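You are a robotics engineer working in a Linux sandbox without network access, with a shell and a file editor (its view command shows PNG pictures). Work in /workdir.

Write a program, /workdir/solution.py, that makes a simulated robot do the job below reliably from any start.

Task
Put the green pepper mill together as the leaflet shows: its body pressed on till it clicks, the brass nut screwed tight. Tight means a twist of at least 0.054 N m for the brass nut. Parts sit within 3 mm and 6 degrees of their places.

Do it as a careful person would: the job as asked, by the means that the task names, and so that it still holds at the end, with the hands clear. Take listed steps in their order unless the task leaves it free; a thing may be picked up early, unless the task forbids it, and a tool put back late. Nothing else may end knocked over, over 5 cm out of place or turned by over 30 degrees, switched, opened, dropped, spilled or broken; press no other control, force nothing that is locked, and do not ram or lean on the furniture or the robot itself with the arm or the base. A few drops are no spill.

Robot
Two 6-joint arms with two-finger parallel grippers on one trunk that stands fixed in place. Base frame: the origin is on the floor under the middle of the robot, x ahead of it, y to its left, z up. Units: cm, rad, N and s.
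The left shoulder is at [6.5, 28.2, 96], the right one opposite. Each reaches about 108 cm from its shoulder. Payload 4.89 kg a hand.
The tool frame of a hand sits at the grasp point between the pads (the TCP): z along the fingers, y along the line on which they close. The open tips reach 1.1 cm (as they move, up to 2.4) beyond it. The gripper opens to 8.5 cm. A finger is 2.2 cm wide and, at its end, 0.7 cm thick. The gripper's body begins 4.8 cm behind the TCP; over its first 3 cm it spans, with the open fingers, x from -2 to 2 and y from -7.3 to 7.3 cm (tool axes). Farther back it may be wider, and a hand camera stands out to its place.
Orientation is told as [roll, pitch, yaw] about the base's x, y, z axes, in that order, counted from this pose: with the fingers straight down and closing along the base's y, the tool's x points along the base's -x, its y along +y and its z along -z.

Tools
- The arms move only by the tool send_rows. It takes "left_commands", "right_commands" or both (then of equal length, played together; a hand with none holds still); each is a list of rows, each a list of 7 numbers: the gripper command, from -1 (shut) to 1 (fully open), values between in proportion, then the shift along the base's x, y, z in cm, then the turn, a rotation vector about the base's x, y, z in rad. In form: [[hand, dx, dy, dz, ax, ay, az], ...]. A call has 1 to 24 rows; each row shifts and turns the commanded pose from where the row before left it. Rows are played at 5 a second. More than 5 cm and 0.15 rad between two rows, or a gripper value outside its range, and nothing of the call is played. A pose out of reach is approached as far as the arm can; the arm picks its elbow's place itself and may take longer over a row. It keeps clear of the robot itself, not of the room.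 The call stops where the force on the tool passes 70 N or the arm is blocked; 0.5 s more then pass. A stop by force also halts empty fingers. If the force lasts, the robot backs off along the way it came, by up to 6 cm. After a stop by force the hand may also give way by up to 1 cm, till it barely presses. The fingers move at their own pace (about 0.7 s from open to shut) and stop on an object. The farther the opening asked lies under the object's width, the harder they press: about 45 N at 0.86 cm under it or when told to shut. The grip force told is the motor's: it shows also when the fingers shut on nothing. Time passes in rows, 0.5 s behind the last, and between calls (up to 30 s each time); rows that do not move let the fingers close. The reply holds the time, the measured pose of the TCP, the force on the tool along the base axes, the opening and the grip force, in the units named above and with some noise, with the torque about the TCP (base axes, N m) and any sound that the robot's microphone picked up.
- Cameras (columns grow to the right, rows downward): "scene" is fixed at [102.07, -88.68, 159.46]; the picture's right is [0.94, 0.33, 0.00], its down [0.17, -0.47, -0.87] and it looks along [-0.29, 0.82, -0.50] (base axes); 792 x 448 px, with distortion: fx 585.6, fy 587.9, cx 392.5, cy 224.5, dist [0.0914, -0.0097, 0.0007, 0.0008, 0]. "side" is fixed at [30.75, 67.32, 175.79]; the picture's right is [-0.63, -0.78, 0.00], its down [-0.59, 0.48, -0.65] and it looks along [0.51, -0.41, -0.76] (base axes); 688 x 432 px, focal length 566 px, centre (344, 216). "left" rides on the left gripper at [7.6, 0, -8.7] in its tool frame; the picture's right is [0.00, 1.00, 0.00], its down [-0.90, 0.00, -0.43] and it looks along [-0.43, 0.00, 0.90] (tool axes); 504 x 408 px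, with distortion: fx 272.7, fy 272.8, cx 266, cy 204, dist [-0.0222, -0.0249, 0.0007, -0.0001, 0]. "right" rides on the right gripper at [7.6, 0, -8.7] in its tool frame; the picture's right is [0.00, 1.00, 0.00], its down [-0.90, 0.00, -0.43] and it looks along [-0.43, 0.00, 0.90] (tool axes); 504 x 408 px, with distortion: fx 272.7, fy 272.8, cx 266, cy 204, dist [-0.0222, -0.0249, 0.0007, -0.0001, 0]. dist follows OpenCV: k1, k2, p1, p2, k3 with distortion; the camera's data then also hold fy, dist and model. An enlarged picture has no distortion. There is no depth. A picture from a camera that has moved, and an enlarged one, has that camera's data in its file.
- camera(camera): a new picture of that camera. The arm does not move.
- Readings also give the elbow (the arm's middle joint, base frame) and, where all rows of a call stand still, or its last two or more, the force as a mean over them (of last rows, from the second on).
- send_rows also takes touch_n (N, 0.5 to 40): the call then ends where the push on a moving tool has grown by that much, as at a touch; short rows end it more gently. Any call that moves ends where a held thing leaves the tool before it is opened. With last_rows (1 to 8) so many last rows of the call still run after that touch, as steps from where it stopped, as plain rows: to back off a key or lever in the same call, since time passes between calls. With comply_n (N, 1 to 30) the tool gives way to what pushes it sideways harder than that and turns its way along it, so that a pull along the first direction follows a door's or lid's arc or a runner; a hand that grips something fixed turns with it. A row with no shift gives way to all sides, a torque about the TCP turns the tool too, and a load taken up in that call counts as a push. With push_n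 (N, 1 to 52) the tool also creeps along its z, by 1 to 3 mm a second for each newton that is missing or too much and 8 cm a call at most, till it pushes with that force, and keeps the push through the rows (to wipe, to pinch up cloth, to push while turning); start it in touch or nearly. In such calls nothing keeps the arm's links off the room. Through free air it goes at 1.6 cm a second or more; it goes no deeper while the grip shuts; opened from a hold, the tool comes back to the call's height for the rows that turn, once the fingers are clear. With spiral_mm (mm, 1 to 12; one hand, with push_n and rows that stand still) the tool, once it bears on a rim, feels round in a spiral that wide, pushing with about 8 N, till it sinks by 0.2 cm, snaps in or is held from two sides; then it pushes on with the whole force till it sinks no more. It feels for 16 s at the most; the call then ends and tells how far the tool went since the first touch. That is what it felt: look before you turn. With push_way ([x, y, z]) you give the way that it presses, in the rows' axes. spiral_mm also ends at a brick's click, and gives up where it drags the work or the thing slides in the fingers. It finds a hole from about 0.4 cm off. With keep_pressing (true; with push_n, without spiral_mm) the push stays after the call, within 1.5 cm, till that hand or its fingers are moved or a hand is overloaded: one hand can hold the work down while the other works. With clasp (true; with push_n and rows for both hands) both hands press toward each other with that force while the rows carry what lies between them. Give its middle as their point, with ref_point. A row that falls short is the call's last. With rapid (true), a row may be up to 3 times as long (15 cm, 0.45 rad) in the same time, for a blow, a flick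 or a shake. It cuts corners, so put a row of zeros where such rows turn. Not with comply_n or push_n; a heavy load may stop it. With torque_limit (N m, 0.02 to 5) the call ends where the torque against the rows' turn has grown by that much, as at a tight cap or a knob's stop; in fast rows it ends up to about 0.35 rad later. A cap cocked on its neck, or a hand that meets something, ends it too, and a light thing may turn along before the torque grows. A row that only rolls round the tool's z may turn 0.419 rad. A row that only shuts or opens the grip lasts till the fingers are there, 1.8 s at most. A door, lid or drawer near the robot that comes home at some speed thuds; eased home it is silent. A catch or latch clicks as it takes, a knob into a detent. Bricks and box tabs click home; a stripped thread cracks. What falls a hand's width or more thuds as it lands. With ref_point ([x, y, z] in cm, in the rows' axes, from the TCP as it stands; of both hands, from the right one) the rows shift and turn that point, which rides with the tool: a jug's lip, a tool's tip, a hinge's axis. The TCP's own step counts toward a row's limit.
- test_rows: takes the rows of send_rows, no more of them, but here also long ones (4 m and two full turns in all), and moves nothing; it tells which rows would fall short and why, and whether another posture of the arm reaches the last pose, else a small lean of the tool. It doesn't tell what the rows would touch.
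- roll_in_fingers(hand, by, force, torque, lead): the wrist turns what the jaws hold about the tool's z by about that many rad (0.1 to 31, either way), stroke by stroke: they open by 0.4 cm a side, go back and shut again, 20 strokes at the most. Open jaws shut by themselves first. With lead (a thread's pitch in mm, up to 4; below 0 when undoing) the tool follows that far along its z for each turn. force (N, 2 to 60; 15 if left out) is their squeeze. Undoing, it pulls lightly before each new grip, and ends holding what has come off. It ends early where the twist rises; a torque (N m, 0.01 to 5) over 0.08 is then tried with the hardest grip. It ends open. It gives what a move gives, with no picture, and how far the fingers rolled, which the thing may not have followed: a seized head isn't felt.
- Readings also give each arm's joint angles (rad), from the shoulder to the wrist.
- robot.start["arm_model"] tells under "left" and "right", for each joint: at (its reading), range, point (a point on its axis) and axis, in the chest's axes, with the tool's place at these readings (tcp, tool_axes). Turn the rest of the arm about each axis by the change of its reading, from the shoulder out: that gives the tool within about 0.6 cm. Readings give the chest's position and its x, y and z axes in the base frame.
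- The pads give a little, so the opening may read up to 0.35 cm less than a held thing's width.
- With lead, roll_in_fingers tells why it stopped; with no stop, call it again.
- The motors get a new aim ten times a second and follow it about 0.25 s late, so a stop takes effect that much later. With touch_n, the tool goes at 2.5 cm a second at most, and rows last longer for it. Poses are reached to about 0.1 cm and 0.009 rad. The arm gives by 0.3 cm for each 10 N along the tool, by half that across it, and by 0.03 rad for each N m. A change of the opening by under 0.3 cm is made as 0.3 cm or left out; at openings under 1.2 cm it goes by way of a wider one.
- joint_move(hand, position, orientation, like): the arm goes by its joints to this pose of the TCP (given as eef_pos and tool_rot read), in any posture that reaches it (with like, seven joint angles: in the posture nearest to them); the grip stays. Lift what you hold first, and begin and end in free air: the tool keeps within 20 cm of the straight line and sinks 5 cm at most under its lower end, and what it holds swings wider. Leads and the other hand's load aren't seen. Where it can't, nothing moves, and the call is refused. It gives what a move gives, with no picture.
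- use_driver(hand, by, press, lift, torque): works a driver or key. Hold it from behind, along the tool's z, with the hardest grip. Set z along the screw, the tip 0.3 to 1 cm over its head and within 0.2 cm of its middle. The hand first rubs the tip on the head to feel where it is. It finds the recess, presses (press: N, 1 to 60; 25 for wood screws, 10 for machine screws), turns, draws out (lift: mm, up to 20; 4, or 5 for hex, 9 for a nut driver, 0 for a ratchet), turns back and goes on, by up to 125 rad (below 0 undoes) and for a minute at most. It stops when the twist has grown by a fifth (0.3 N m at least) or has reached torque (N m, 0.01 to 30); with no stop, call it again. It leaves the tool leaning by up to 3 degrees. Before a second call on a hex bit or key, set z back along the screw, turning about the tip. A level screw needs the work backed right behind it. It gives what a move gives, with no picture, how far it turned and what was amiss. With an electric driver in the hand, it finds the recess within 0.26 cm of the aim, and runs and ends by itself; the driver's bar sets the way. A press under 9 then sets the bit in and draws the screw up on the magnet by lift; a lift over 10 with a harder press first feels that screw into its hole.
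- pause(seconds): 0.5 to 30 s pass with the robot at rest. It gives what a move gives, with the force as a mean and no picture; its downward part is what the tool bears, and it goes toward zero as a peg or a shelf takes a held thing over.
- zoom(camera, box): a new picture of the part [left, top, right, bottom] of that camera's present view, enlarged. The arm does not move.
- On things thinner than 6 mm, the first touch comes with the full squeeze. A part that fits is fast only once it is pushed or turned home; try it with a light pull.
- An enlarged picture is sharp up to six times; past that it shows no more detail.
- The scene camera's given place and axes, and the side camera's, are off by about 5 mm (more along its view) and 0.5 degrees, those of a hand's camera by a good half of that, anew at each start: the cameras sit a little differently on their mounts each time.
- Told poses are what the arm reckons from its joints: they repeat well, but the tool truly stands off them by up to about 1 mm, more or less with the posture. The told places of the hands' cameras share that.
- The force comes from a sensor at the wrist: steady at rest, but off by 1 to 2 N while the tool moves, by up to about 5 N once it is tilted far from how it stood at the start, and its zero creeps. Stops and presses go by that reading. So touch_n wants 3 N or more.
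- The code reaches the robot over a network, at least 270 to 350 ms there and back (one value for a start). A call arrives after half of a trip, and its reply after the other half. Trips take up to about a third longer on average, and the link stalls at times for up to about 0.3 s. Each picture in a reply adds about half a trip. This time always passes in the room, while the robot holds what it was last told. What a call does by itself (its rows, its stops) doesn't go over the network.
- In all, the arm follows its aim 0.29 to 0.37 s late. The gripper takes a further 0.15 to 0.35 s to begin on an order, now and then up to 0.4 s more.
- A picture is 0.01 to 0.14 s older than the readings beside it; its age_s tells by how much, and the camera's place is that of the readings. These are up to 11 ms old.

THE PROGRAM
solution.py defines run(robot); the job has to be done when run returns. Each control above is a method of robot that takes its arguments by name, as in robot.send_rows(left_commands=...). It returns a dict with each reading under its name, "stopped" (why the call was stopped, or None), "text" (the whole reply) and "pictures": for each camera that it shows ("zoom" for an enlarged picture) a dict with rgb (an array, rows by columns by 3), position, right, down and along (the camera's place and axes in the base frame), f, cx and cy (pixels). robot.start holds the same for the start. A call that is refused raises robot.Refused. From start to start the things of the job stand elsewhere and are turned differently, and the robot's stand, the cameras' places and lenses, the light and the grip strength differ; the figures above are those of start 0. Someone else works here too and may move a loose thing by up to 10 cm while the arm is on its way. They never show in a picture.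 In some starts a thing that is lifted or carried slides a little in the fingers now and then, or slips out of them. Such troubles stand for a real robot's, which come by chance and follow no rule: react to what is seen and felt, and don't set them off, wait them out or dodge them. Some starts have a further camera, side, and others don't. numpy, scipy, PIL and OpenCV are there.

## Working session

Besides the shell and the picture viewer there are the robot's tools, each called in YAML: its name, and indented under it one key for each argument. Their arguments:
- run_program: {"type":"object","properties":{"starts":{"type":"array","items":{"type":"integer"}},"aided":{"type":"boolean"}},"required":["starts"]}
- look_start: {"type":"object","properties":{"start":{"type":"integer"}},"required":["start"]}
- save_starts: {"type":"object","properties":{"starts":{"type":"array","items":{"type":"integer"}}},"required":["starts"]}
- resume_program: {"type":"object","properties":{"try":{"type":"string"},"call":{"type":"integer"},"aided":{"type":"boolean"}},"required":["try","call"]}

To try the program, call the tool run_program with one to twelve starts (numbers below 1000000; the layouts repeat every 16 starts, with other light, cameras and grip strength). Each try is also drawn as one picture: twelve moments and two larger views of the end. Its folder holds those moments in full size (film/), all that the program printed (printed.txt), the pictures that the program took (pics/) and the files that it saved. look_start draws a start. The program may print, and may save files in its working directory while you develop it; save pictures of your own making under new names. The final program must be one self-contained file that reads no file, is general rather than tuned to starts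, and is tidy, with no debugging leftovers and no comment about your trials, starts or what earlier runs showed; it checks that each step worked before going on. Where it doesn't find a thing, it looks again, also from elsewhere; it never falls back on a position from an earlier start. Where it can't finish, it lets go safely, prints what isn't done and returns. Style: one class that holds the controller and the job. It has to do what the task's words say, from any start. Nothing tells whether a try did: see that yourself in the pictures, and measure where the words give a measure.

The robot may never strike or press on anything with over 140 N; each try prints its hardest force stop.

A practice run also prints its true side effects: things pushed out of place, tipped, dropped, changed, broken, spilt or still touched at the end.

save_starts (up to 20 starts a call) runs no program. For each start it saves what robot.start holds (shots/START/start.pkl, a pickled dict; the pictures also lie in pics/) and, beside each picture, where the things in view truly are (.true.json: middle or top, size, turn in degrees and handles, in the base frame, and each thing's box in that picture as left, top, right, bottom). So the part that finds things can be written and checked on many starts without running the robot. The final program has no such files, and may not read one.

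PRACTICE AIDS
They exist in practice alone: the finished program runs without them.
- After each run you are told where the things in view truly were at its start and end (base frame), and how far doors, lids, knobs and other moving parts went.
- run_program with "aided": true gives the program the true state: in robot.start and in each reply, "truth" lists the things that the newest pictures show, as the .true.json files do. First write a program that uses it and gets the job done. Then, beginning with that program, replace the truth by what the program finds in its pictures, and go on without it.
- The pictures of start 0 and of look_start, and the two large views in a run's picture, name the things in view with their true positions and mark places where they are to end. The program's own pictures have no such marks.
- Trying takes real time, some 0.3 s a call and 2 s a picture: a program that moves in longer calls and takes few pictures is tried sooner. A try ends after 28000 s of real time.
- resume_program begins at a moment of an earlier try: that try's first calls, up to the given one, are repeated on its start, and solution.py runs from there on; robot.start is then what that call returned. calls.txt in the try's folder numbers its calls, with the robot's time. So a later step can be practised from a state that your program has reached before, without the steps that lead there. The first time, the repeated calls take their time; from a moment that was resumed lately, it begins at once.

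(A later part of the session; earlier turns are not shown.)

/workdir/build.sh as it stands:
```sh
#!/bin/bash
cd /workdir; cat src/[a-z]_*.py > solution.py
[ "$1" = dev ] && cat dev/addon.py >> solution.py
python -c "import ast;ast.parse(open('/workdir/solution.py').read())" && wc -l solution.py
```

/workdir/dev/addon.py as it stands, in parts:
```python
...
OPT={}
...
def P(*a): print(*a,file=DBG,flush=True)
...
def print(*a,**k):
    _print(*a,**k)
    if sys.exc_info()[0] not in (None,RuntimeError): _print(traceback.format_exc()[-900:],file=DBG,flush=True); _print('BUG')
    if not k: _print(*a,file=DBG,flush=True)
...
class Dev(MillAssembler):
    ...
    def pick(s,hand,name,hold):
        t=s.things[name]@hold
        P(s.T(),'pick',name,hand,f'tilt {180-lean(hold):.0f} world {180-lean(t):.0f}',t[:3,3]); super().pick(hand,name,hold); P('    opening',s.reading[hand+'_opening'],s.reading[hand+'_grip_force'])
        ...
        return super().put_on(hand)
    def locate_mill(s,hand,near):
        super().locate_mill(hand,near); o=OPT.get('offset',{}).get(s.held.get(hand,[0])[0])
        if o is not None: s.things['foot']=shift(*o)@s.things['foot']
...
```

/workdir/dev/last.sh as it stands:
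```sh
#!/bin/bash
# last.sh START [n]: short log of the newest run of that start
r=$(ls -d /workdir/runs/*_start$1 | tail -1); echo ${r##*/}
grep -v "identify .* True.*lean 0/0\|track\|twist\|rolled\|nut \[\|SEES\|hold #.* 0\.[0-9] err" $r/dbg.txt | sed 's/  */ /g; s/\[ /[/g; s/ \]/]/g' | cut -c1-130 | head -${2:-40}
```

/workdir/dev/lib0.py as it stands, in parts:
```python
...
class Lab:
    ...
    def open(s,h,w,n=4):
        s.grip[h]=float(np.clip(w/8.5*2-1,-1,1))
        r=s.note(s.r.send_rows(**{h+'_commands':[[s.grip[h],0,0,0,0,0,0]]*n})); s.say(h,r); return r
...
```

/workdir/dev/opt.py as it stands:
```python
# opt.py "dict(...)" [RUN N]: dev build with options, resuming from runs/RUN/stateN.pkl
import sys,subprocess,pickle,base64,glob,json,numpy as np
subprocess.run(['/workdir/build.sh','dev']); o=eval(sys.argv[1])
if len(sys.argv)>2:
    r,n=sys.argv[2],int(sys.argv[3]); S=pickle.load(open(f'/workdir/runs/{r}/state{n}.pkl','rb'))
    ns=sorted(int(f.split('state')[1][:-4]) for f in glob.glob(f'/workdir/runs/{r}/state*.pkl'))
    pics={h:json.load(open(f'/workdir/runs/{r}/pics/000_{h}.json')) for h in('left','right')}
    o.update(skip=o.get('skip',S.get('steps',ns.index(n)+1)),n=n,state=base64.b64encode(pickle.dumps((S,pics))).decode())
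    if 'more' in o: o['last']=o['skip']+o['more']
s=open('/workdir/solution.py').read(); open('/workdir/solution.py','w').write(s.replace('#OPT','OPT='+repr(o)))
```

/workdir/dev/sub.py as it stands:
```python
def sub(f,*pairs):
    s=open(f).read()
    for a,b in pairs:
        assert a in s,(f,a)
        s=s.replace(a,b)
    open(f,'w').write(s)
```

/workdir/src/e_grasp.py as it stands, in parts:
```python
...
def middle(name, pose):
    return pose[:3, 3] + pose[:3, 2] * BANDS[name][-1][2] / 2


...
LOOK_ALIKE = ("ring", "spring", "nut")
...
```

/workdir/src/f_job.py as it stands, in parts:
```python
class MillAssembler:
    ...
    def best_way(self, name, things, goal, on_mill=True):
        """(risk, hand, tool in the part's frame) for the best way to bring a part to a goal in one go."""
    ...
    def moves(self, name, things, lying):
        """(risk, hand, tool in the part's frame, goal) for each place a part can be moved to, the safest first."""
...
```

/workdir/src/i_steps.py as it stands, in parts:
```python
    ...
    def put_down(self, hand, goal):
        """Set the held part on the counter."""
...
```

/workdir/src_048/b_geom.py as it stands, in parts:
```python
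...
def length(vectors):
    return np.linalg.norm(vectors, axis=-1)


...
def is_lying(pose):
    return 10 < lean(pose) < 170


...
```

```bash
cd /workdir; dev/last.sh 206 60
```

```text
053_start206
[3|365] == map_counter
[31|420] identify body True #13+1 [0.72 0.72 0.39] err[-0.13 -0.07 0.02] lean 91/91
 PROPPED foot #16 0.73 [73.93 1.61 92.75] err[-0.07 0.01 -0.05] lean 35/35 14s
[35|429] identify foot True #15+2 [0.74 0.73 0.55] err[-0.07 0.01 -0.05] lean 35/35
 PROPPED guide #21 0.00 [74.6 2. 91.25] err[-0.3 -1.9 -0.05] lean 0/0 4s
 PROPPED guide #22 0.27 [73.29 -10.53 91.24] err[-1.61 -14.43 -0.06] lean 155/0 16s
 PROPPED guide #23 0.26 [72.02 43.67 91.18] err[-2.88 39.77 -0.12] lean 134/0 20s
[48|494] identify guide False #17+7 [nan nan nan] err[-0.3 -1.9 -0.05] lean 0/0
 PROPPED guide #33 0.00 [74.6 2. 91.25] err[-0.3 -1.9 -0.05] lean 0/0 2s
[67|546] identify guide False #32+2 [nan nan nan] err[-0.3 -1.9 -0.05] lean 0/0
[67|546] == place_foot
[67|546] pick foot right tilt 0 world 35 [73.41 0.19 94.91]
 opening 4.44 35.7
 carry FALLBACK 12 rows; from [73.31 0.12 98.92] z [21. 15. 11.]
 FINDHOLD #40 [0.12 0.27 0.16 0.17 0.18 0.14 0.12 0.2 0.3 0.14 0.21 0.27 0.16 0.51 0.54 0.13 0.51 0.54 0.64] [0.1 0.05 3.06] 0.4 e
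 stopped send_rows stopped in row 1 (right hand): the held thing left the tool; the commanded pose is now the measured one
 SLIP foot [72.53 -4.11 89.91] lean 0 edge 67.25 0.0 28.4
Trouble: the foot slipped out of the fingers.
[103|616] identify body True #48+1 [0.68 0.68] err[-0.22 -0.11 0.04] lean 91/91
 site [72.5 -4.07 89.99] risk 19.9 edge 67.25
[110|616] == add shaft
[114|638] pick shaft right tilt 40 world 40 [84.94 -5.46 98.81]
 opening 0.6 34.2
 carry 11 rows; from [85.15 -5.4 101.86] z [12. 13. 13.]
 [136|674] lowered, short -0.08 [-0.3, -0.3, 0.5] [72.47 -4.11 90.54]
 [139|677] seated shaft True #66 [0.69] err[-0.13 -0.11 -0.06] lean 0/0
```

```bash
cd /workdir; python dev/opt.py "dict(built=['foot','shaft','ring'],omit=(2,3,4),last=5)"
```

```text
2151 solution.py
```

resume_program:
  try: "048_start203"
  call: 267
  aided: true

```text
start 203: the program ran to its end; ended at 791 s after 124 calls; force stops 0; side effects: none; picture: runs/054_start203/film.png
truly, at the start (base frame, cm): mill foot middle [81.4, -1.0, 91.3], turned 13.0 degrees; mill shaft middle [87.2, -10.2, 99.7], turned -80.0 degrees; grinding ring middle [73.1, -7.8, 90.9], turned -120.0 degrees; mill spring middle [77.9, -15.4, 91.2], turned -49.0 degrees; shaft guide middle [74.7, 15.4, 91.3], turned -6.0 degrees; green mill top middle [72.1, 6.4, 92.2], turned 54.0 degrees; green mill body middle [84.7, 14.0, 92.7], turned -120.0 degrees; brass nut middle [87.1, -17.9, 90.8], turned 90.0 degrees; leaflet middle [81.4, 43.7, 103.3], turned -89.0 degrees
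truly, at the end (base frame, cm): mill foot middle [73.0, -1.1, 91.3], turned 13.0 degrees; mill shaft middle [73.0, -1.1, 99.6], turned -59.0 degrees; grinding ring middle [73.0, -1.1, 92.5], turned -133.0 degrees; mill spring middle [86.7, -3.9, 90.7], turned 42.0 degrees; shaft guide middle [74.7, 15.4, 91.3], turned -6.0 degrees; green mill top middle [72.1, 6.4, 92.2], turned 54.0 degrees; green mill body middle [84.7, 14.0, 92.7], turned -120.0 degrees; brass nut middle [87.1, -17.9, 90.8], turned 90.0 degrees; shaft rack middle [87.2, -10.2, 90.9], turned -80.0 degrees; leaflet middle [81.4, 43.7, 103.3], turned -89.0 degrees
Trouble: 'foot'.
BUG
Trouble: 'foot'.
BUG
Trouble: 'foot'.
BUG
Trouble: 'foot'.
BUG
Trouble: 'foot'.
BUG
Not done: find the parts, place the foot, put on the shaft, put on the ring, put on the spring, put on the body, press the body home, put on the guide, put on the top, put on the nut, tighten the nut.
```

```bash
cd /workdir; dev/last.sh 203 60
```

```text
054_start203
[3|532] == map_counter
", line 1429, in take_stock
 if self.identify(hand, name, views):
 ~~~~~~~~~~~~~^^^^^^^^^^^^^^^^^^^
 File "solution.py", line 2067, in identify
 del FITS[:]; n=len(LOG); ok=super().identify(hand,name,views)
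 ~~~~~~~~~~~~~~~~^^^^^^^^^^^^^^^^^
 File "solution.py", line 1535, in identify
 for poses in self.guesses(name, views):
 ~~~~~~~~~~~~^^^^^^^^^^^^^
 File "solution.py", line 1483, in guesses
 if self.is_vacant(name, poses[0]) and not self.is_on_mill(name, poses[0]):
 ~~~~~~~~~~~~~~~^^^^^^^^^^^^^^^^
 File "solution.py", line 1449, in is_on_mill
 return bool(self.built) and name != "foot" and length((middle(name, pose) - self.things["foot"][:3, 3])[:2]) < 2
 ~~~~~~~~~~~^^^^^^^^
KeyError: 'foot'

Trouble: 'foot'.
", line 1429, in take_stock
 if self.identify(hand, name, views):
 ~~~~~~~~~~~~~^^^^^^^^^^^^^^^^^^^
 File "solution.py", line 2067, in identify
 del FITS[:]; n=len(LOG); ok=super().identify(hand,name,views)
 ~~~~~~~~~~~~~~~~^^^^^^^^^^^^^^^^^
 File "solution.py", line 1535, in identify
 for poses in self.guesses(name, views):
 ~~~~~~~~~~~~^^^^^^^^^^^^^
 File "solution.py", line 1483, in guesses
 if self.is_vacant(name, poses[0]) and not self.is_on_mill(name, poses[0]):
 ~~~~~~~~~~~~~~~^^^^^^^^^^^^^^^^
 File "solution.py", line 1449, in is_on_mill
 return bool(self.built) and name != "foot" and length((middle(name, pose) - self.things["foot"][:3, 3])[:2]) < 2
 ~~~~~~~~~~~^^^^^^^^
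KeyError: 'foot'

Trouble: 'foot'.
", line 1429, in take_stock
 if self.identify(hand, name, views):
 ~~~~~~~~~~~~~^^^^^^^^^^^^^^^^^^^
 File "solution.py", line 2067, in identify
 del FITS[:]; n=len(LOG); ok=super().identify(hand,name,views)
 ~~~~~~~~~~~~~~~~^^^^^^^^^^^^^^^^^
 File "solution.py", line 1535, in identify
 for poses in self.guesses(name, views):
 ~~~~~~~~~~~~^^^^^^^^^^^^^
 File "solution.py", line 1483, in guesses
 if self.is_vacant(name, poses[0]) and not self.is_on_mill(name, poses[0]):
 ~~~~~~~~~~~~~~~^^^^^^^^^^^^^^^^
 File "solution.py", line 1449, in is_on_mill
 return bool(self.built) and name != "foot" and length((middle(name, pose) - self.things["foot"][:3, 3])[:2]) < 2
 ~~~~~~~~~~~^^^^^^^^
KeyError: 'foot'

Trouble: 'foot'.
", line 1429, in take_stock
 if self.identify(hand, name, views):
 ~~~~~~~~~~~~~^^^^^^^^^^^^^^^^^^^
 File "solution.py", line 2067, in identify
 del FITS[:]; n=len(LOG); ok=super().identify(hand,name,views)
```

```bash
cd /workdir; python - <<'E'
import sys; sys.path.insert(0,'dev')
from sub import sub
sub('src/h_look.py',
('''        return bool(self.built) and name != "foot" and length((middle(name, pose) - self.things["foot"][:3, 3])[:2]) < 2
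''','''        if name == "foot" or not self.built or "foot" not in self.things:
            return False
        return length((middle(name, pose) - self.things["foot"][:3, 3])[:2]) < 2
'''))
E
python dev/opt.py "dict(built=['foot','shaft','ring'],omit=(2,3,4),last=5)"
```

```text
2153 solution.py
```

resume_program:
  try: "048_start203"
  call: 267
  aided: true

```text
start 203: the program ran to its end; ended at 729 s after 95 calls; force stops 0; side effects: none; picture: runs/055_start203/film.png
truly, at the start (base frame, cm): mill foot middle [81.4, -1.0, 91.3], turned 13.0 degrees; mill shaft middle [87.2, -10.2, 99.7], turned -80.0 degrees; grinding ring middle [73.1, -7.8, 90.9], turned -120.0 degrees; mill spring middle [77.9, -15.4, 91.2], turned -49.0 degrees; shaft guide middle [74.7, 15.4, 91.3], turned -6.0 degrees; green mill top middle [72.1, 6.4, 92.2], turned 54.0 degrees; green mill body middle [84.7, 14.0, 92.7], turned -120.0 degrees; brass nut middle [87.1, -17.9, 90.8], turned 90.0 degrees; leaflet middle [81.4, 43.7, 103.3], turned -89.0 degrees
truly, at the end (base frame, cm): mill foot middle [73.0, -1.1, 91.3], turned 13.0 degrees; mill shaft middle [73.0, -1.1, 99.6], turned -59.0 degrees; grinding ring middle [73.0, -1.1, 92.5], turned -133.0 degrees; mill spring middle [73.1, -1.0, 94.4], turned -23.0 degrees; shaft guide middle [74.7, 15.4, 91.3], turned -6.0 degrees; green mill top middle [72.1, 6.4, 92.2], turned 54.0 degrees; green mill body middle [84.7, 14.0, 92.7], turned -120.0 degrees; brass nut middle [87.1, -17.9, 90.8], turned 90.0 degrees; shaft rack middle [87.2, -10.2, 90.9], turned -80.0 degrees; dish cloth middle [81.7, -33.2, 90.1], its own corners [[69.6, -20.8, 90.3], [69.1, -44.4, 90.1], [93.0, -45.1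, 90.1], [93.5, -21.4, 90.1]], 100% lying open
truly, parts that move: salt mill nut turns from 0 (shut) to 180 (open) degrees: 0 at the start, 0 to 0 on the way, 0 at the end; salt mill head turns from 0 (shut) to 360 (open) degrees: 0 at the start, 0 to 0 on the way, 0 at the end
```

```bash
cd /workdir; dev/last.sh 203 40
```

```text
055_start203
[3|532] == map_counter
[29|580] identify body True #12+1 [0.75 0.75 0.26] err[0.02 -0.01 0.27] lean 91/91
[46|620] identify spring True #21+2 [0.52 0.52 0.52] err[-0.01 0.09 0.17] lean 90/90
[46|620] == add spring
[46|620] pick spring left tilt 62 world 28 [85.95 -2.99 93.07]
 opening 1.41 19.1
 carry 35 rows; from [86.19 -3.06 97.05] z [7. 10. 10. 10. 10. 10. 10. 10. 9.]
 [63|661] lowered, short 0.14 [-0.5, -2.8, -3.2] [72.5 -15.5 90.18]
[72|679] pick spring right tilt 42 world 42 [71.58 -15.52 93.44]
 opening 1.47 17.1
 carry 27 rows; from [71.58 -15.44 97.4] z [7. 7. 9. 15. 20. 25. 25.]
 [92|725] lowered, short -0.01 [0.8, 1.7, 3.7] [73.01 -0.96 93.38]
 [95|729] seated spring True #33 [0.77] err[-0.09 0.04 0.18] lean 0/0
```

```bash
cd /workdir; python - <<'E'
import sys; sys.path.insert(0,'dev')
from sub import sub
sub('dev/addon.py',
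('''    def locate_mill(s,hand,near):
''','''    def best_way(s,name,things,goal,on_mill=True):
        if OPT.get('ends') and things is s.things and name in LOOK_ALIKE and is_lying(things[name]) and traceback.extract_stack()[-2].name=='add':
            OPT['ends']=False; P('ENDS TEST',name)
            pk=s.pickups; s.pickups=lambda n,t:[w for w in pk(n,t) if abs(w[1][2,1])>.9]
            mv=s.moves(name,things,True); del s.pickups
            P('   ',[round(m[0],1) for m in mv[:5]])
            if mv: _,h,hold,g=mv[0]; s.pick(h,name,hold); s.put_down(h,g)
        return super().best_way(name,things,goal,on_mill)
    def locate_mill(s,hand,near):
'''))
E
python dev/opt.py "dict(ends=True,drops=[{'spring':(90,1.2)},{'ring':(90,2.2)},{'nut':(90,1.5)}])"
```

```text
2161 solution.py
```

run_program:
  starts: [160,161,162,163,164,165,166,167]
  aided: true

```text
start 160: the program ran to its end; ended at 840 s after 331 calls; force stops 0; side effects: none; picture: runs/056_start160/film.png
truly, at the start (base frame, cm): mill foot middle [82.5, 7.3, 91.3], turned -104.0 degrees; mill shaft middle [90.5, -10.0, 99.7], turned -90.0 degrees; grinding ring middle [87.2, 19.5, 90.9], turned -161.0 degrees; mill spring middle [81.2, -18.9, 91.2], turned -92.0 degrees; shaft guide middle [71.6, 19.5, 91.3], turned 53.0 degrees; green mill top middle [72.6, 3.8, 92.2], turned 130.0 degrees; green mill body middle [78.8, -9.2, 92.7], turned 110.0 degrees; brass nut middle [83.5, 0.8, 90.8], turned 7.0 degrees; leaflet middle [82.2, 46.9, 103.3], turned -89.0 degrees
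truly, at the end (base frame, cm): mill foot middle [72.7, -15.0, 91.3], turned 0.0 degrees; mill shaft middle [72.8, -15.0, 99.6], turned -66.0 degrees; grinding ring middle [72.7, -15.0, 92.5], turned -180.0 degrees; mill spring middle [72.7, -14.9, 94.4], turned -76.0 degrees; shaft guide middle [72.8, -15.0, 102.9], turned 33.0 degrees; green mill top middle [72.8, -14.9, 105.3], turned 115.0 degrees; green mill body middle [72.7, -15.0, 97.2], turned 148.0 degrees; brass nut middle [72.8, -15.0, 108.3], turned 1.0 degrees
truly, parts that move: salt mill head turns from 0 (shut) to 360 (open) degrees: 0 at the start, 0 to 0 on the way, 0 at the end; salt mill nut turns from 0 (shut) to 180 (open) degrees: 0 at the start, 0 to 0 on the way, 0 at the end; kettle switch turns from 0 (shut) to 14 (open) degrees: 0 at the start, 0 to 0 on the way, 0 at the end; kitchen scale tare button slides from 0 (shut) to 2 (open) mm: -0 at the start, -0 to -0 on the way, -0 at the end
Trouble: the left arm can't go there.

start 161: the program ran to its end; ended at 760 s after 308 calls; force stops 0; side effects: none; picture: runs/056_start161/film.png
truly, at the start (base frame, cm): mill foot middle [71.3, 0.0, 91.3], turned -156.0 degrees; mill shaft middle [75.5, -10.0, 99.7], turned -90.0 degrees; grinding ring middle [73.6, -17.8, 90.9], turned -76.0 degrees; mill spring middle [64.6, -3.7, 91.2], turned -131.0 degrees; shaft guide middle [61.8, -9.8, 91.3], turned 154.0 degrees; green mill top middle [72.0, 11.0, 92.2], turned -32.0 degrees; green mill body middle [56.5, 17.5, 92.7], turned -53.0 degrees; brass nut middle [60.1, -16.7, 90.8], turned -128.0 degrees; dish cloth middle [66.7, -33.2, 90.1], its own corners [[54.6, -20.8, 90.3], [54.1, -44.5, 90.1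], [78.0, -45.1, 90.1], [78.5, -21.4, 90.1]], 100% lying open; shaft rack middle [75.5, -10.0, 90.9], turned -90.0 degrees; leaflet middle [65.2, 46.9, 103.3], turned -88.0 degrees
truly, at the end (base frame, cm): mill foot middle [71.3, 0.0, 91.3], turned -156.0 degrees; mill shaft middle [71.3, 0.0, 99.6], turned -74.0 degrees; grinding ring middle [71.3, 0.0, 92.5], turned -136.0 degrees; mill spring middle [71.3, 0.0, 94.4], turned -161.0 degrees; shaft guide middle [71.3, 0.0, 102.9], turned 165.0 degrees; green mill top middle [71.3, 0.0, 105.3], turned 15.0 degrees; green mill body middle [71.3, 0.0, 97.2], turned 165.0 degrees; brass nut middle [71.3, 0.0, 108.3], turned -97.0 degrees; leaflet middle [65.2, 46.9, 103.3], turned -88.0 degrees; dish cloth middle [66.7, -33.2, 90.1], its own corners [[54.6, -20.8, 90.3], [54.1, -44.5, 90.1], [78.0, -45.1, 90.1], [78.5, -21.4, 90.1]], 100% lying open
truly, parts that move: salt mill nut turns from 0 (shut) to 180 (open) degrees: 0 at the start, 0 to 0 on the way, 0 at the end; salt mill head turns from 0 (shut) to 360 (open) degrees: 0 at the start, 0 to 0 on the way, 0 at the end; kitchen scale tare button slides from 0 (shut) to 2 (open) mm: -0 at the start, -0 to -0 on the way, -0 at the end; kettle switch turns from 0 (shut) to 14 (open) degrees: 0 at the start, 0 to 0 on the way, 0 at the end
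Trouble: the right arm can't go there.

start 162: the program ran to its end; ended at 873 s after 366 calls; force stops 0; side effects: none; picture: runs/056_start162/film.png
truly, at the start (base frame, cm): mill foot middle [81.8, 5.8, 91.3], turned -6.0 degrees; mill shaft middle [85.5, -5.0, 99.7], turned -90.0 degrees; grinding ring middle [65.0, 17.0, 90.9], turned 167.0 degrees; mill spring middle [75.0, -0.5, 91.2], turned 56.0 degrees; shaft guide middle [68.1, -4.2, 91.3], turned -24.0 degrees; green mill top middle [74.2, 15.2, 92.2], turned -161.0 degrees; green mill body middle [67.1, 5.8, 92.7], turned 168.0 degrees; brass nut middle [84.5, 23.0, 90.8], turned -151.0 degrees; leaflet middle [75.3, 50.7, 103.3], turned -87.0 degrees
truly, at the end (base frame, cm): mill foot middle [70.0, 22.7, 91.3], turned -35.0 degrees; mill shaft middle [70.0, 22.7, 99.6], turned -95.0 degrees; grinding ring middle [69.9, 22.7, 92.5], turned 168.0 degrees; shaft guide middle [70.0, 22.7, 102.9], turned 21.0 degrees; green mill top middle [70.0, 22.7, 105.3], turned 178.0 degrees; green mill body middle [70.0, 22.7, 97.2], turned -134.0 degrees; brass nut middle [70.0, 22.7, 108.3], turned -168.0 degrees
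truly, parts that move: salt mill head turns from 0 (shut) to 360 (open) degrees: 0 at the start, 0 to 0 on the way, 0 at the end; salt mill nut turns from 0 (shut) to 180 (open) degrees: 0 at the start, 0 to 0 on the way, 0 at the end; kitchen scale tare button slides from 0 (shut) to 2 (open) mm: -0 at the start, -0 to -0 on the way, -0 at the end; kettle switch turns from 0 (shut) to 14 (open) degrees: 0 at the start, 0 to 0 on the way, 0 at the end
Trouble: the right arm can't go there.

start 163: the program ran to its end; ended at 1164 s after 531 calls; force stops 0; side effects: none; picture: runs/056_start163/film.png
truly, at the start (base frame, cm): mill foot middle [78.2, -2.5, 91.3], turned 174.0 degrees; mill shaft middle [71.8, -11.9, 99.7], turned -98.0 degrees; grinding ring middle [70.0, -22.2, 90.9], turned 29.0 degrees; mill spring middle [71.8, -5.4, 91.2], turned 11.0 degrees; shaft guide middle [79.5, -10.3, 91.3], turned 3.0 degrees; green mill top middle [69.2, 11.4, 92.2], turned 39.0 degrees; green mill body middle [79.9, 10.8, 92.7], turned -49.0 degrees; brass nut middle [67.6, 2.9, 90.8], turned 62.0 degrees; shaft rack middle [71.8, -11.9, 90.9], turned -98.0 degrees; dish cloth middle [76.7, -38.2, 90.1], its own corners [[64.6, -25.8, 90.3], [64.1, -49.5, 90.1], [88.0, -50.1, 90.1], [88.5, -26.4, 90.1]], 100% lying open
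truly, at the end (base frame, cm): mill foot middle [80.5, -18.6, 91.3], turned -156.0 degrees; mill shaft middle [80.6, -18.7, 99.6], turned -90.0 degrees; grinding ring middle [80.6, -18.6, 92.5], turned 32.0 degrees; mill spring middle [80.6, -18.7, 94.4], turned -83.0 degrees; shaft guide middle [80.6, -18.6, 102.9], turned 3.0 degrees; green mill top middle [80.6, -18.6, 105.3], turned 3.0 degrees; green mill body middle [80.5, -18.6, 97.2], turned 177.0 degrees; brass nut middle [80.6, -18.7, 108.3], turned -118.0 degrees
truly, parts that move: salt mill nut turns from 0 (shut) to 180 (open) degrees: 0 at the start, 0 to 0 on the way, 0 at the end; salt mill head turns from 0 (shut) to 360 (open) degrees: 0 at the start, 0 to 0 on the way, 0 at the end; kitchen scale tare button slides from 0 (shut) to 2 (open) mm: -0 at the start, -0 to -0 on the way, -0 at the end; kettle switch turns from 0 (shut) to 14 (open) degrees: 0 at the start, 0 to 0 on the way, 0 at the end
Trouble: the right arm can't go there.
Trouble: the spring isn't where it was.
Trouble: the nut slipped out of the fingers.

start 164: the program ran to its end; ended at 874 s after 372 calls; force stops 0; side effects: none; picture: runs/056_start164/film.png
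truly, at the start (base frame, cm): mill foot middle [82.7, 0.9, 91.3], turned 141.0 degrees; mill shaft middle [82.0, -15.8, 99.7], turned -126.0 degrees; grinding ring middle [80.2, -7.2, 90.9], turned 165.0 degrees; mill spring middle [83.5, 8.2, 91.2], turned -85.0 degrees; shaft guide middle [70.9, 17.3, 91.3], turned 174.0 degrees; green mill top middle [72.0, -12.0, 92.2], turned -112.0 degrees; green mill body middle [84.6, 15.1, 92.7], turned -169.0 degrees; brass nut middle [73.1, 4.2, 90.8], turned -156.0 degrees; shaft rack middle [81.9, -15.8, 90.9], turned -126.0 degrees; leaflet middle [83.0, 44.0, 103.3], turned -90.0 degrees; dish cloth middle [81.7, -33.2, 90.1], its own corners [[69.6, -20.8, 90.3], [69.1, -44.5, 90.1], [93.0, -45.1, 90.1], [93.5, -21.4, 90.1]], 100% lying open
truly, at the end (base frame, cm): mill foot middle [74.0, -2.8, 91.3], turned 170.0 degrees; mill shaft middle [74.0, -2.8, 99.6], turned -116.0 degrees; grinding ring middle [74.0, -2.8, 92.5], turned 29.0 degrees; mill spring middle [74.1, -2.8, 94.4], turned -110.0 degrees; shaft guide middle [74.0, -2.8, 102.9], turned 162.0 degrees; green mill top middle [74.1, -2.8, 105.3], turned -116.0 degrees; green mill body middle [74.0, -2.8, 97.2], turned 150.0 degrees; brass nut middle [74.0, -2.8, 108.3], turned -117.0 degrees
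truly, parts that move: salt mill nut turns from 0 (shut) to 180 (open) degrees: 0 at the start, 0 to 0 on the way, 0 at the end; salt mill head turns from 0 (shut) to 360 (open) degrees: 0 at the start, 0 to 0 on the way, 0 at the end; kitchen scale tare button slides from 0 (shut) to 2 (open) mm: -0 at the start, -0 to -0 on the way, -0 at the end
Trouble: the right arm can't go there.

start 165: the program ran to its end; ended at 751 s after 321 calls; force stops 0; side effects: none; picture: runs/056_start165/film.png
truly, at the start (base frame, cm): mill foot middle [71.5, -4.8, 91.3], turned 35.0 degrees; mill shaft middle [72.2, -25.5, 99.7], turned -103.0 degrees; grinding ring middle [73.2, -16.4, 90.9], turned -54.0 degrees; mill spring middle [62.6, -2.3, 91.2], turned 59.0 degrees; shaft guide middle [62.4, -18.2, 91.3], turned 137.0 degrees; green mill top middle [57.0, -3.1, 92.2], turned -80.0 degrees; green mill body middle [71.9, 6.0, 95.6], turned -101.0 degrees; brass nut middle [61.8, -25.2, 90.8], turned 106.0 degrees; leaflet middle [66.2, 32.8, 103.3], turned -89.0 degrees; dish cloth middle [66.7, -43.2, 90.1], its own corners [[54.6, -30.8, 90.3], [54.1, -54.4, 90.1], [78.0, -55.1, 90.1], [78.5, -31.4, 90.1]], 100% lying open; shaft rack middle [72.2, -25.5, 90.9], turned -103.0 degrees
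truly, at the end (base frame, cm): mill foot middle [71.5, -4.8, 91.3], turned 35.0 degrees; mill shaft middle [71.5, -4.8, 99.6], turned -52.0 degrees; grinding ring middle [71.5, -4.8, 92.5], turned -67.0 degrees; mill spring middle [71.6, -4.7, 94.4], turned 23.0 degrees; shaft guide middle [71.5, -4.7, 102.9], turned 148.0 degrees; green mill top middle [71.5, -4.7, 105.3], turned -52.0 degrees; green mill body middle [71.5, -4.8, 97.2], turned -114.0 degrees; brass nut middle [71.5, -4.8, 108.3], turned 98.0 degrees; leaflet middle [66.2, 32.8, 103.3], turned -89.0 degrees
truly, parts that move: salt mill nut turns from 0 (shut) to 180 (open) degrees: 0 at the start, 0 to 0 on the way, 0 at the end; salt mill head turns from 0 (shut) to 360 (open) degrees: 0 at the start, 0 to 0 on the way, 0 at the end; kitchen scale tare button slides from 0 (shut) to 2 (open) mm: -0 at the start, -0 to -0 on the way, -0 at the end; kettle switch turns from 0 (shut) to 14 (open) degrees: 0 at the start, 0 to 0 on the way, 0 at the end
Trouble: the right arm can't go there.

start 166: the program ran to its end; ended at 999 s after 453 calls; force stops 0; side effects: none; picture: runs/056_start166/film.png
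truly, at the start (base frame, cm): mill foot middle [72.0, 0.1, 91.3], turned 135.0 degrees; mill shaft middle [80.1, -12.1, 99.7], turned -83.0 degrees; grinding ring middle [68.9, -13.5, 90.9], turned -106.0 degrees; mill spring middle [65.0, 3.1, 91.2], turned -152.0 degrees; shaft guide middle [63.2, -7.1, 91.3], turned 58.0 degrees; green mill top middle [69.9, 9.9, 92.2], turned -93.0 degrees; green mill body middle [77.8, 14.2, 92.7], turned 89.0 degrees; brass nut middle [63.1, 16.4, 90.8], turned -13.0 degrees
truly, at the end (base frame, cm): mill foot middle [67.8, 4.7, 91.3], turned 108.0 degrees; mill shaft middle [67.9, 4.6, 99.6], turned -59.0 degrees; grinding ring middle [67.8, 4.6, 92.5], turned -151.0 degrees; mill spring middle [67.9, 4.7, 94.4], turned -95.0 degrees; shaft guide middle [67.8, 4.6, 102.9], turned 61.0 degrees; green mill top middle [67.9, 4.7, 105.3], turned -59.0 degrees; green mill body middle [67.8, 4.7, 97.2], turned -167.0 degrees; brass nut middle [67.9, 4.6, 108.3], turned -15.0 degrees
truly, parts that move: salt mill nut turns from 0 (shut) to 180 (open) degrees: 0 at the start, 0 to 0 on the way, 0 at the end; salt mill head turns from 0 (shut) to 360 (open) degrees: 0 at the start, 0 to 0 on the way, 0 at the end; kettle switch turns from 0 (shut) to 14 (open) degrees: 0 at the start, 0 to 0 on the way, 0 at the end; kitchen scale tare button slides from 0 (shut) to 2 (open) mm: -0 at the start, -0 to -0 on the way, -0 at the end
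Trouble: the foot stands badly now.
Trouble: the ring isn't where it was.
Trouble: the right arm can't go there.

start 167: the program ran to its end; ended at 812 s after 334 calls; force stops 0; side effects: none; picture: runs/056_start167/film.png
truly, at the start (base frame, cm): mill foot middle [76.4, 5.6, 91.3], turned -88.0 degrees; mill shaft middle [78.7, -4.7, 99.7], turned -103.0 degrees; grinding ring middle [70.1, -6.2, 90.9], turned -165.0 degrees; mill spring middle [71.2, -1.1, 91.2], turned -157.0 degrees; shaft guide middle [63.6, 0.4, 91.3], turned 133.0 degrees; green mill top middle [70.6, 16.2, 92.2], turned 166.0 degrees; green mill body middle [80.0, 14.0, 95.6], turned -90.0 degrees; brass nut middle [65.2, -18.6, 90.8], turned 117.0 degrees; leaflet middle [71.0, 44.6, 103.3], turned -86.0 degrees
truly, at the end (base frame, cm): mill foot middle [78.1, -14.3, 91.3], turned -42.0 degrees; mill shaft middle [78.1, -14.3, 99.6], turned -130.0 degrees; grinding ring middle [78.1, -14.3, 92.5], turned -162.0 degrees; mill spring middle [78.0, -14.3, 94.4], turned -148.0 degrees; shaft guide middle [78.1, -14.3, 102.9], turned 116.0 degrees; green mill top middle [78.1, -14.3, 105.3], turned 142.0 degrees; green mill body middle [78.1, -14.3, 97.2], turned -120.0 degrees; brass nut middle [78.1, -14.3, 108.3], turned 108.0 degrees; leaflet middle [71.0, 44.6, 103.3], turned -86.0 degrees
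truly, parts that move: salt mill nut turns from 0 (shut) to 180 (open) degrees: 0 at the start, 0 to 0 on the way, 0 at the end; salt mill head turns from 0 (shut) to 360 (open) degrees: 0 at the start, 0 to 0 on the way, 0 at the end; kettle switch turns from 0 (shut) to 14 (open) degrees: 0 at the start, 0 to 0 on the way, 0 at the end; kitchen scale tare button slides from 0 (shut) to 2 (open) mm: -0 at the start, -0 to -0 on the way, -0 at the end; kettle lid turns from 0 (shut) to 82 (open) degrees: -0 at the start, -0 to -0 on the way, -0 at the end
Trouble: the right arm can't go there.
```

```bash
cd /workdir; grep -h "DROPS\|ENDS\|seated spring\|Trouble\|SLIP" runs/056_start16{2,3,6}/dbg.txt | cut -c1-140; grep -B3 "can't go there" runs/056_start160/dbg.txt | cut -c1-140
```

```text
DROPS {'spring': (90, 1.2)}
Trouble: the right arm can't go there.
   [189|363] seated spring True #73 [0.71] err[ 0.05 -0.02 -0.02] lean 0/0
DROPS {'spring': (90, 1.2)}
Trouble: the right arm can't go there.
Trouble: the spring isn't where it was.
   [224|408] seated spring True #91 [0.76] err[0.   0.01 0.21] lean 0/0
    SLIP nut [ 78.97  -4.56 111.01] lean 0 edge 62.5 1.6 0.1
Trouble: the nut slipped out of the fingers.
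ENDS TEST nut
DROPS {'spring': (90, 1.2)}
Trouble: the foot stands badly now.
Trouble: the ring isn't where it was.
Trouble: the right arm can't go there.
   [219|389] seated spring True #96 [0.79] err[-0.23  0.08 -0.05] lean 0/0
    track ring #43 [0.91 0.93] err[ 0.04  0.   -0.01] lean 0/0
    track ring #44 [0.87 0.84] err[ 0.03 -0.    0.  ] lean 0/0
    opening 3.52 41.8
Trouble: the left arm can't go there.
```

```bash
cd /workdir; grep -A32 "SLIP nut" runs/056_start163/dbg.txt | grep -v "identify .* True.*lean 0/0" | sed 's/  */ /g' | cut -c1-140
```

```text
 SLIP nut [ 78.97 -4.56 111.01] lean 0 edge 62.5 1.6 0.1
Trouble: the nut slipped out of the fingers.
[408|761] identify nut True #151+2 [0.75 0.66 0.66] err[-0.01 -0.07 0.08] lean 89/90
ENDS TEST nut
 [np.float64(6.6), np.float64(6.6), np.float64(6.6), np.float64(6.6), np.float64(6.6)]
[408|761] pick nut right tilt 90 world 60 [ 69.77 -30.86 92.67]
 track nut #153 [0.71 0.52 0.71] err[-0.14 -0.01 0.04] lean 89/90
 track nut #154 [0.75 0.53 0.83] err[-0.13 -0.02 0.03] lean 89/90
 track nut #155 [0.74 0.53 0.82] err[-0.14 -0.02 0.05] lean 89/90
 opening 1.6 20.1
 FINDHOLD #158 [ nan nan nan nan nan nan nan 0.18 nan nan nan nan nan nan nan nan 0.24 nan 0.24] [0.19 3.22 0.22] 0.0 err[-1.6 -3. -0.03] le
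 hold #159 [ nan nan nan nan nan nan nan 0.18 nan nan nan nan nan nan nan nan 0.24 nan 0.24] SLID [0.19 3.22 0.22] 0.0 err[-1.6 -3. -0.03] l
 carry FALLBACK 9 rows; from [ 69.64 -30.8 96.76] z [15. 12. 7.]
 FINDHOLD #161 [0.14 0.13 0.18 0.24 0.16 0.18 nan 0.2 0.14 nan 0.17 0.13 0.23 0.13 0.11 nan 0.1 0.13 0.19] [-0.37 -2.41 0.02] 0.0 err[ 0.66 
 hold #162 [0.14 0.13 0.18 0.24 0.16 0.18 nan 0.2 0.14 nan 0.17 0.13 0.23 0.13 0.11 nan 0.1 0.13 0.19] SLID [-0.38 -2.42 0.02] 0.1 err[ 0.66
 FINDHOLD #164 [0.19 nan nan nan 0.25 nan nan nan 0.13 nan nan 0.16 nan nan 0.04 nan 0.12 0.08 0.18] [ 0.01 -0.05 0.01] 0.1 err[ 0.63 0.3 -0
 hold #165 [0.19 nan nan nan 0.25 nan nan nan 0.13 nan nan 0.16 nan nan 0.04 nan 0.12 0.08 0.18] [ 0.01 -0.04 0.01] 0.1 err[ 0.63 0.3 -0.2 ]
 [437|820] lowered, short -0.41 [-0.5, 0.7, 0.5] [71.57 7.07 91.29]
 track nut #166 [0.83 0.69 0.84] err[-0.08 -0.09 0.11] lean 89/90
[440|823] pick nut left tilt 62 world 27 [69.03 4.91 93.04]
 track nut #167 [0.73 0.5 0.73] err[ 0.03 -0.01 0.01] lean 89/90
 track nut #168 [0.69 0.53 0.73] err[-0.01 0.01 0.09] lean 89/90
 track nut #169 [0.7 0.53 0.78] err[-0.03 0.01 0.15] lean 89/90
 opening 2.12 18.9
 hold #171 [0.97 0.97 0.96] [-0. -0. 0.] 0.0 err[-0.04 0.01 0.13] lean 89/90
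 carry 27 rows; from [69.06 4.99 97.16] z [7. 7. 7. 7. 7. 7. 7.]
 hold #172 [0.94 0.93 0.93] [ 0.01 -0. 0. ] 0.0 err[ 0.03 -0.03 0.17] lean 0/1
 hold #173 [0.93 0.93 0.93] [0. 0.01 0. ] 0.0 err[0.05 0. 0.19] lean 0/1
 [462|868] lowered, short -0.04 [-2.4, 3.0, -4.1] [71. 6.5 90.22]
 track nut #174 [0.69 0.69] err[ 0.06 -0.04 0.21] lean 0/0
 track foot #175 [0.48 0.48] err[-0.01 -0.14 0.25] lean 0/0
 track foot #176 [0.5 0.52] err[-0.01 -0.14 0.23] lean 0/0
```

```bash
cd /workdir; python - <<'E'
import glob,re
import numpy as np
for f in sorted(glob.glob('runs/0[345]*/dbg.txt')):
    last=''
    for l in open(f):
        if '] pick ' in l: last=l.split()[2]
        if 'FINDHOLD' in l:
            a=re.findall(r'\[([^\]]*)\]',l)
            s=np.array([float(x) for x in a[0].split()])
            print(f.split('/')[1],last,'kept %.2f best %.2f'%(s[0],np.nanmax(s[:-1]) if np.isfinite(s[:-1]).any() else np.nan),'moved',np.linalg.norm([float(x) for x in a[1].split()]).round(2),'err',np.linalg.norm([float(x) for x in a[2].split()]).round(2) if len(a)>2 else '')
E
```

```text
030_start14 body kept 0.60 best 0.65 moved 0.06 err 0.23
034_start63 body kept 0.19 best 0.73 moved 1.49 err 0.2
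035_start103 shaft kept 0.32 best 0.56 moved 2.62 err 0.2
035_start104 shaft kept 0.33 best 0.62 moved 2.69 err 0.18
035_start108 shaft kept 0.19 best 0.60 moved 1.99 err 0.29
037_start117 body kept 0.21 best 0.66 moved 0.81 err 0.34
038_start117 body kept 0.25 best 0.69 moved 0.7 err 0.3
038_start120 shaft kept 0.23 best 0.62 moved 2.22 err 0.13
043_start142 shaft kept 0.23 best 0.59 moved 2.4 err 0.18
043_start145 body kept 0.31 best 0.86 moved 0.92 err 0.16
043_start146 shaft kept 0.40 best 0.44 moved 0.0 err 0.19
053_start206 foot kept 0.12 best 0.54 moved 3.06 err 0.21
056_start163 nut kept nan best 0.24 moved 3.23 err 3.4
056_start163 nut kept 0.14 best 0.24 moved 2.44 err 0.78
056_start163 nut kept 0.19 best 0.25 moved 0.05 err 0.73
056_start166 shaft kept 0.24 best 0.57 moved 3.55 err 0.22
```

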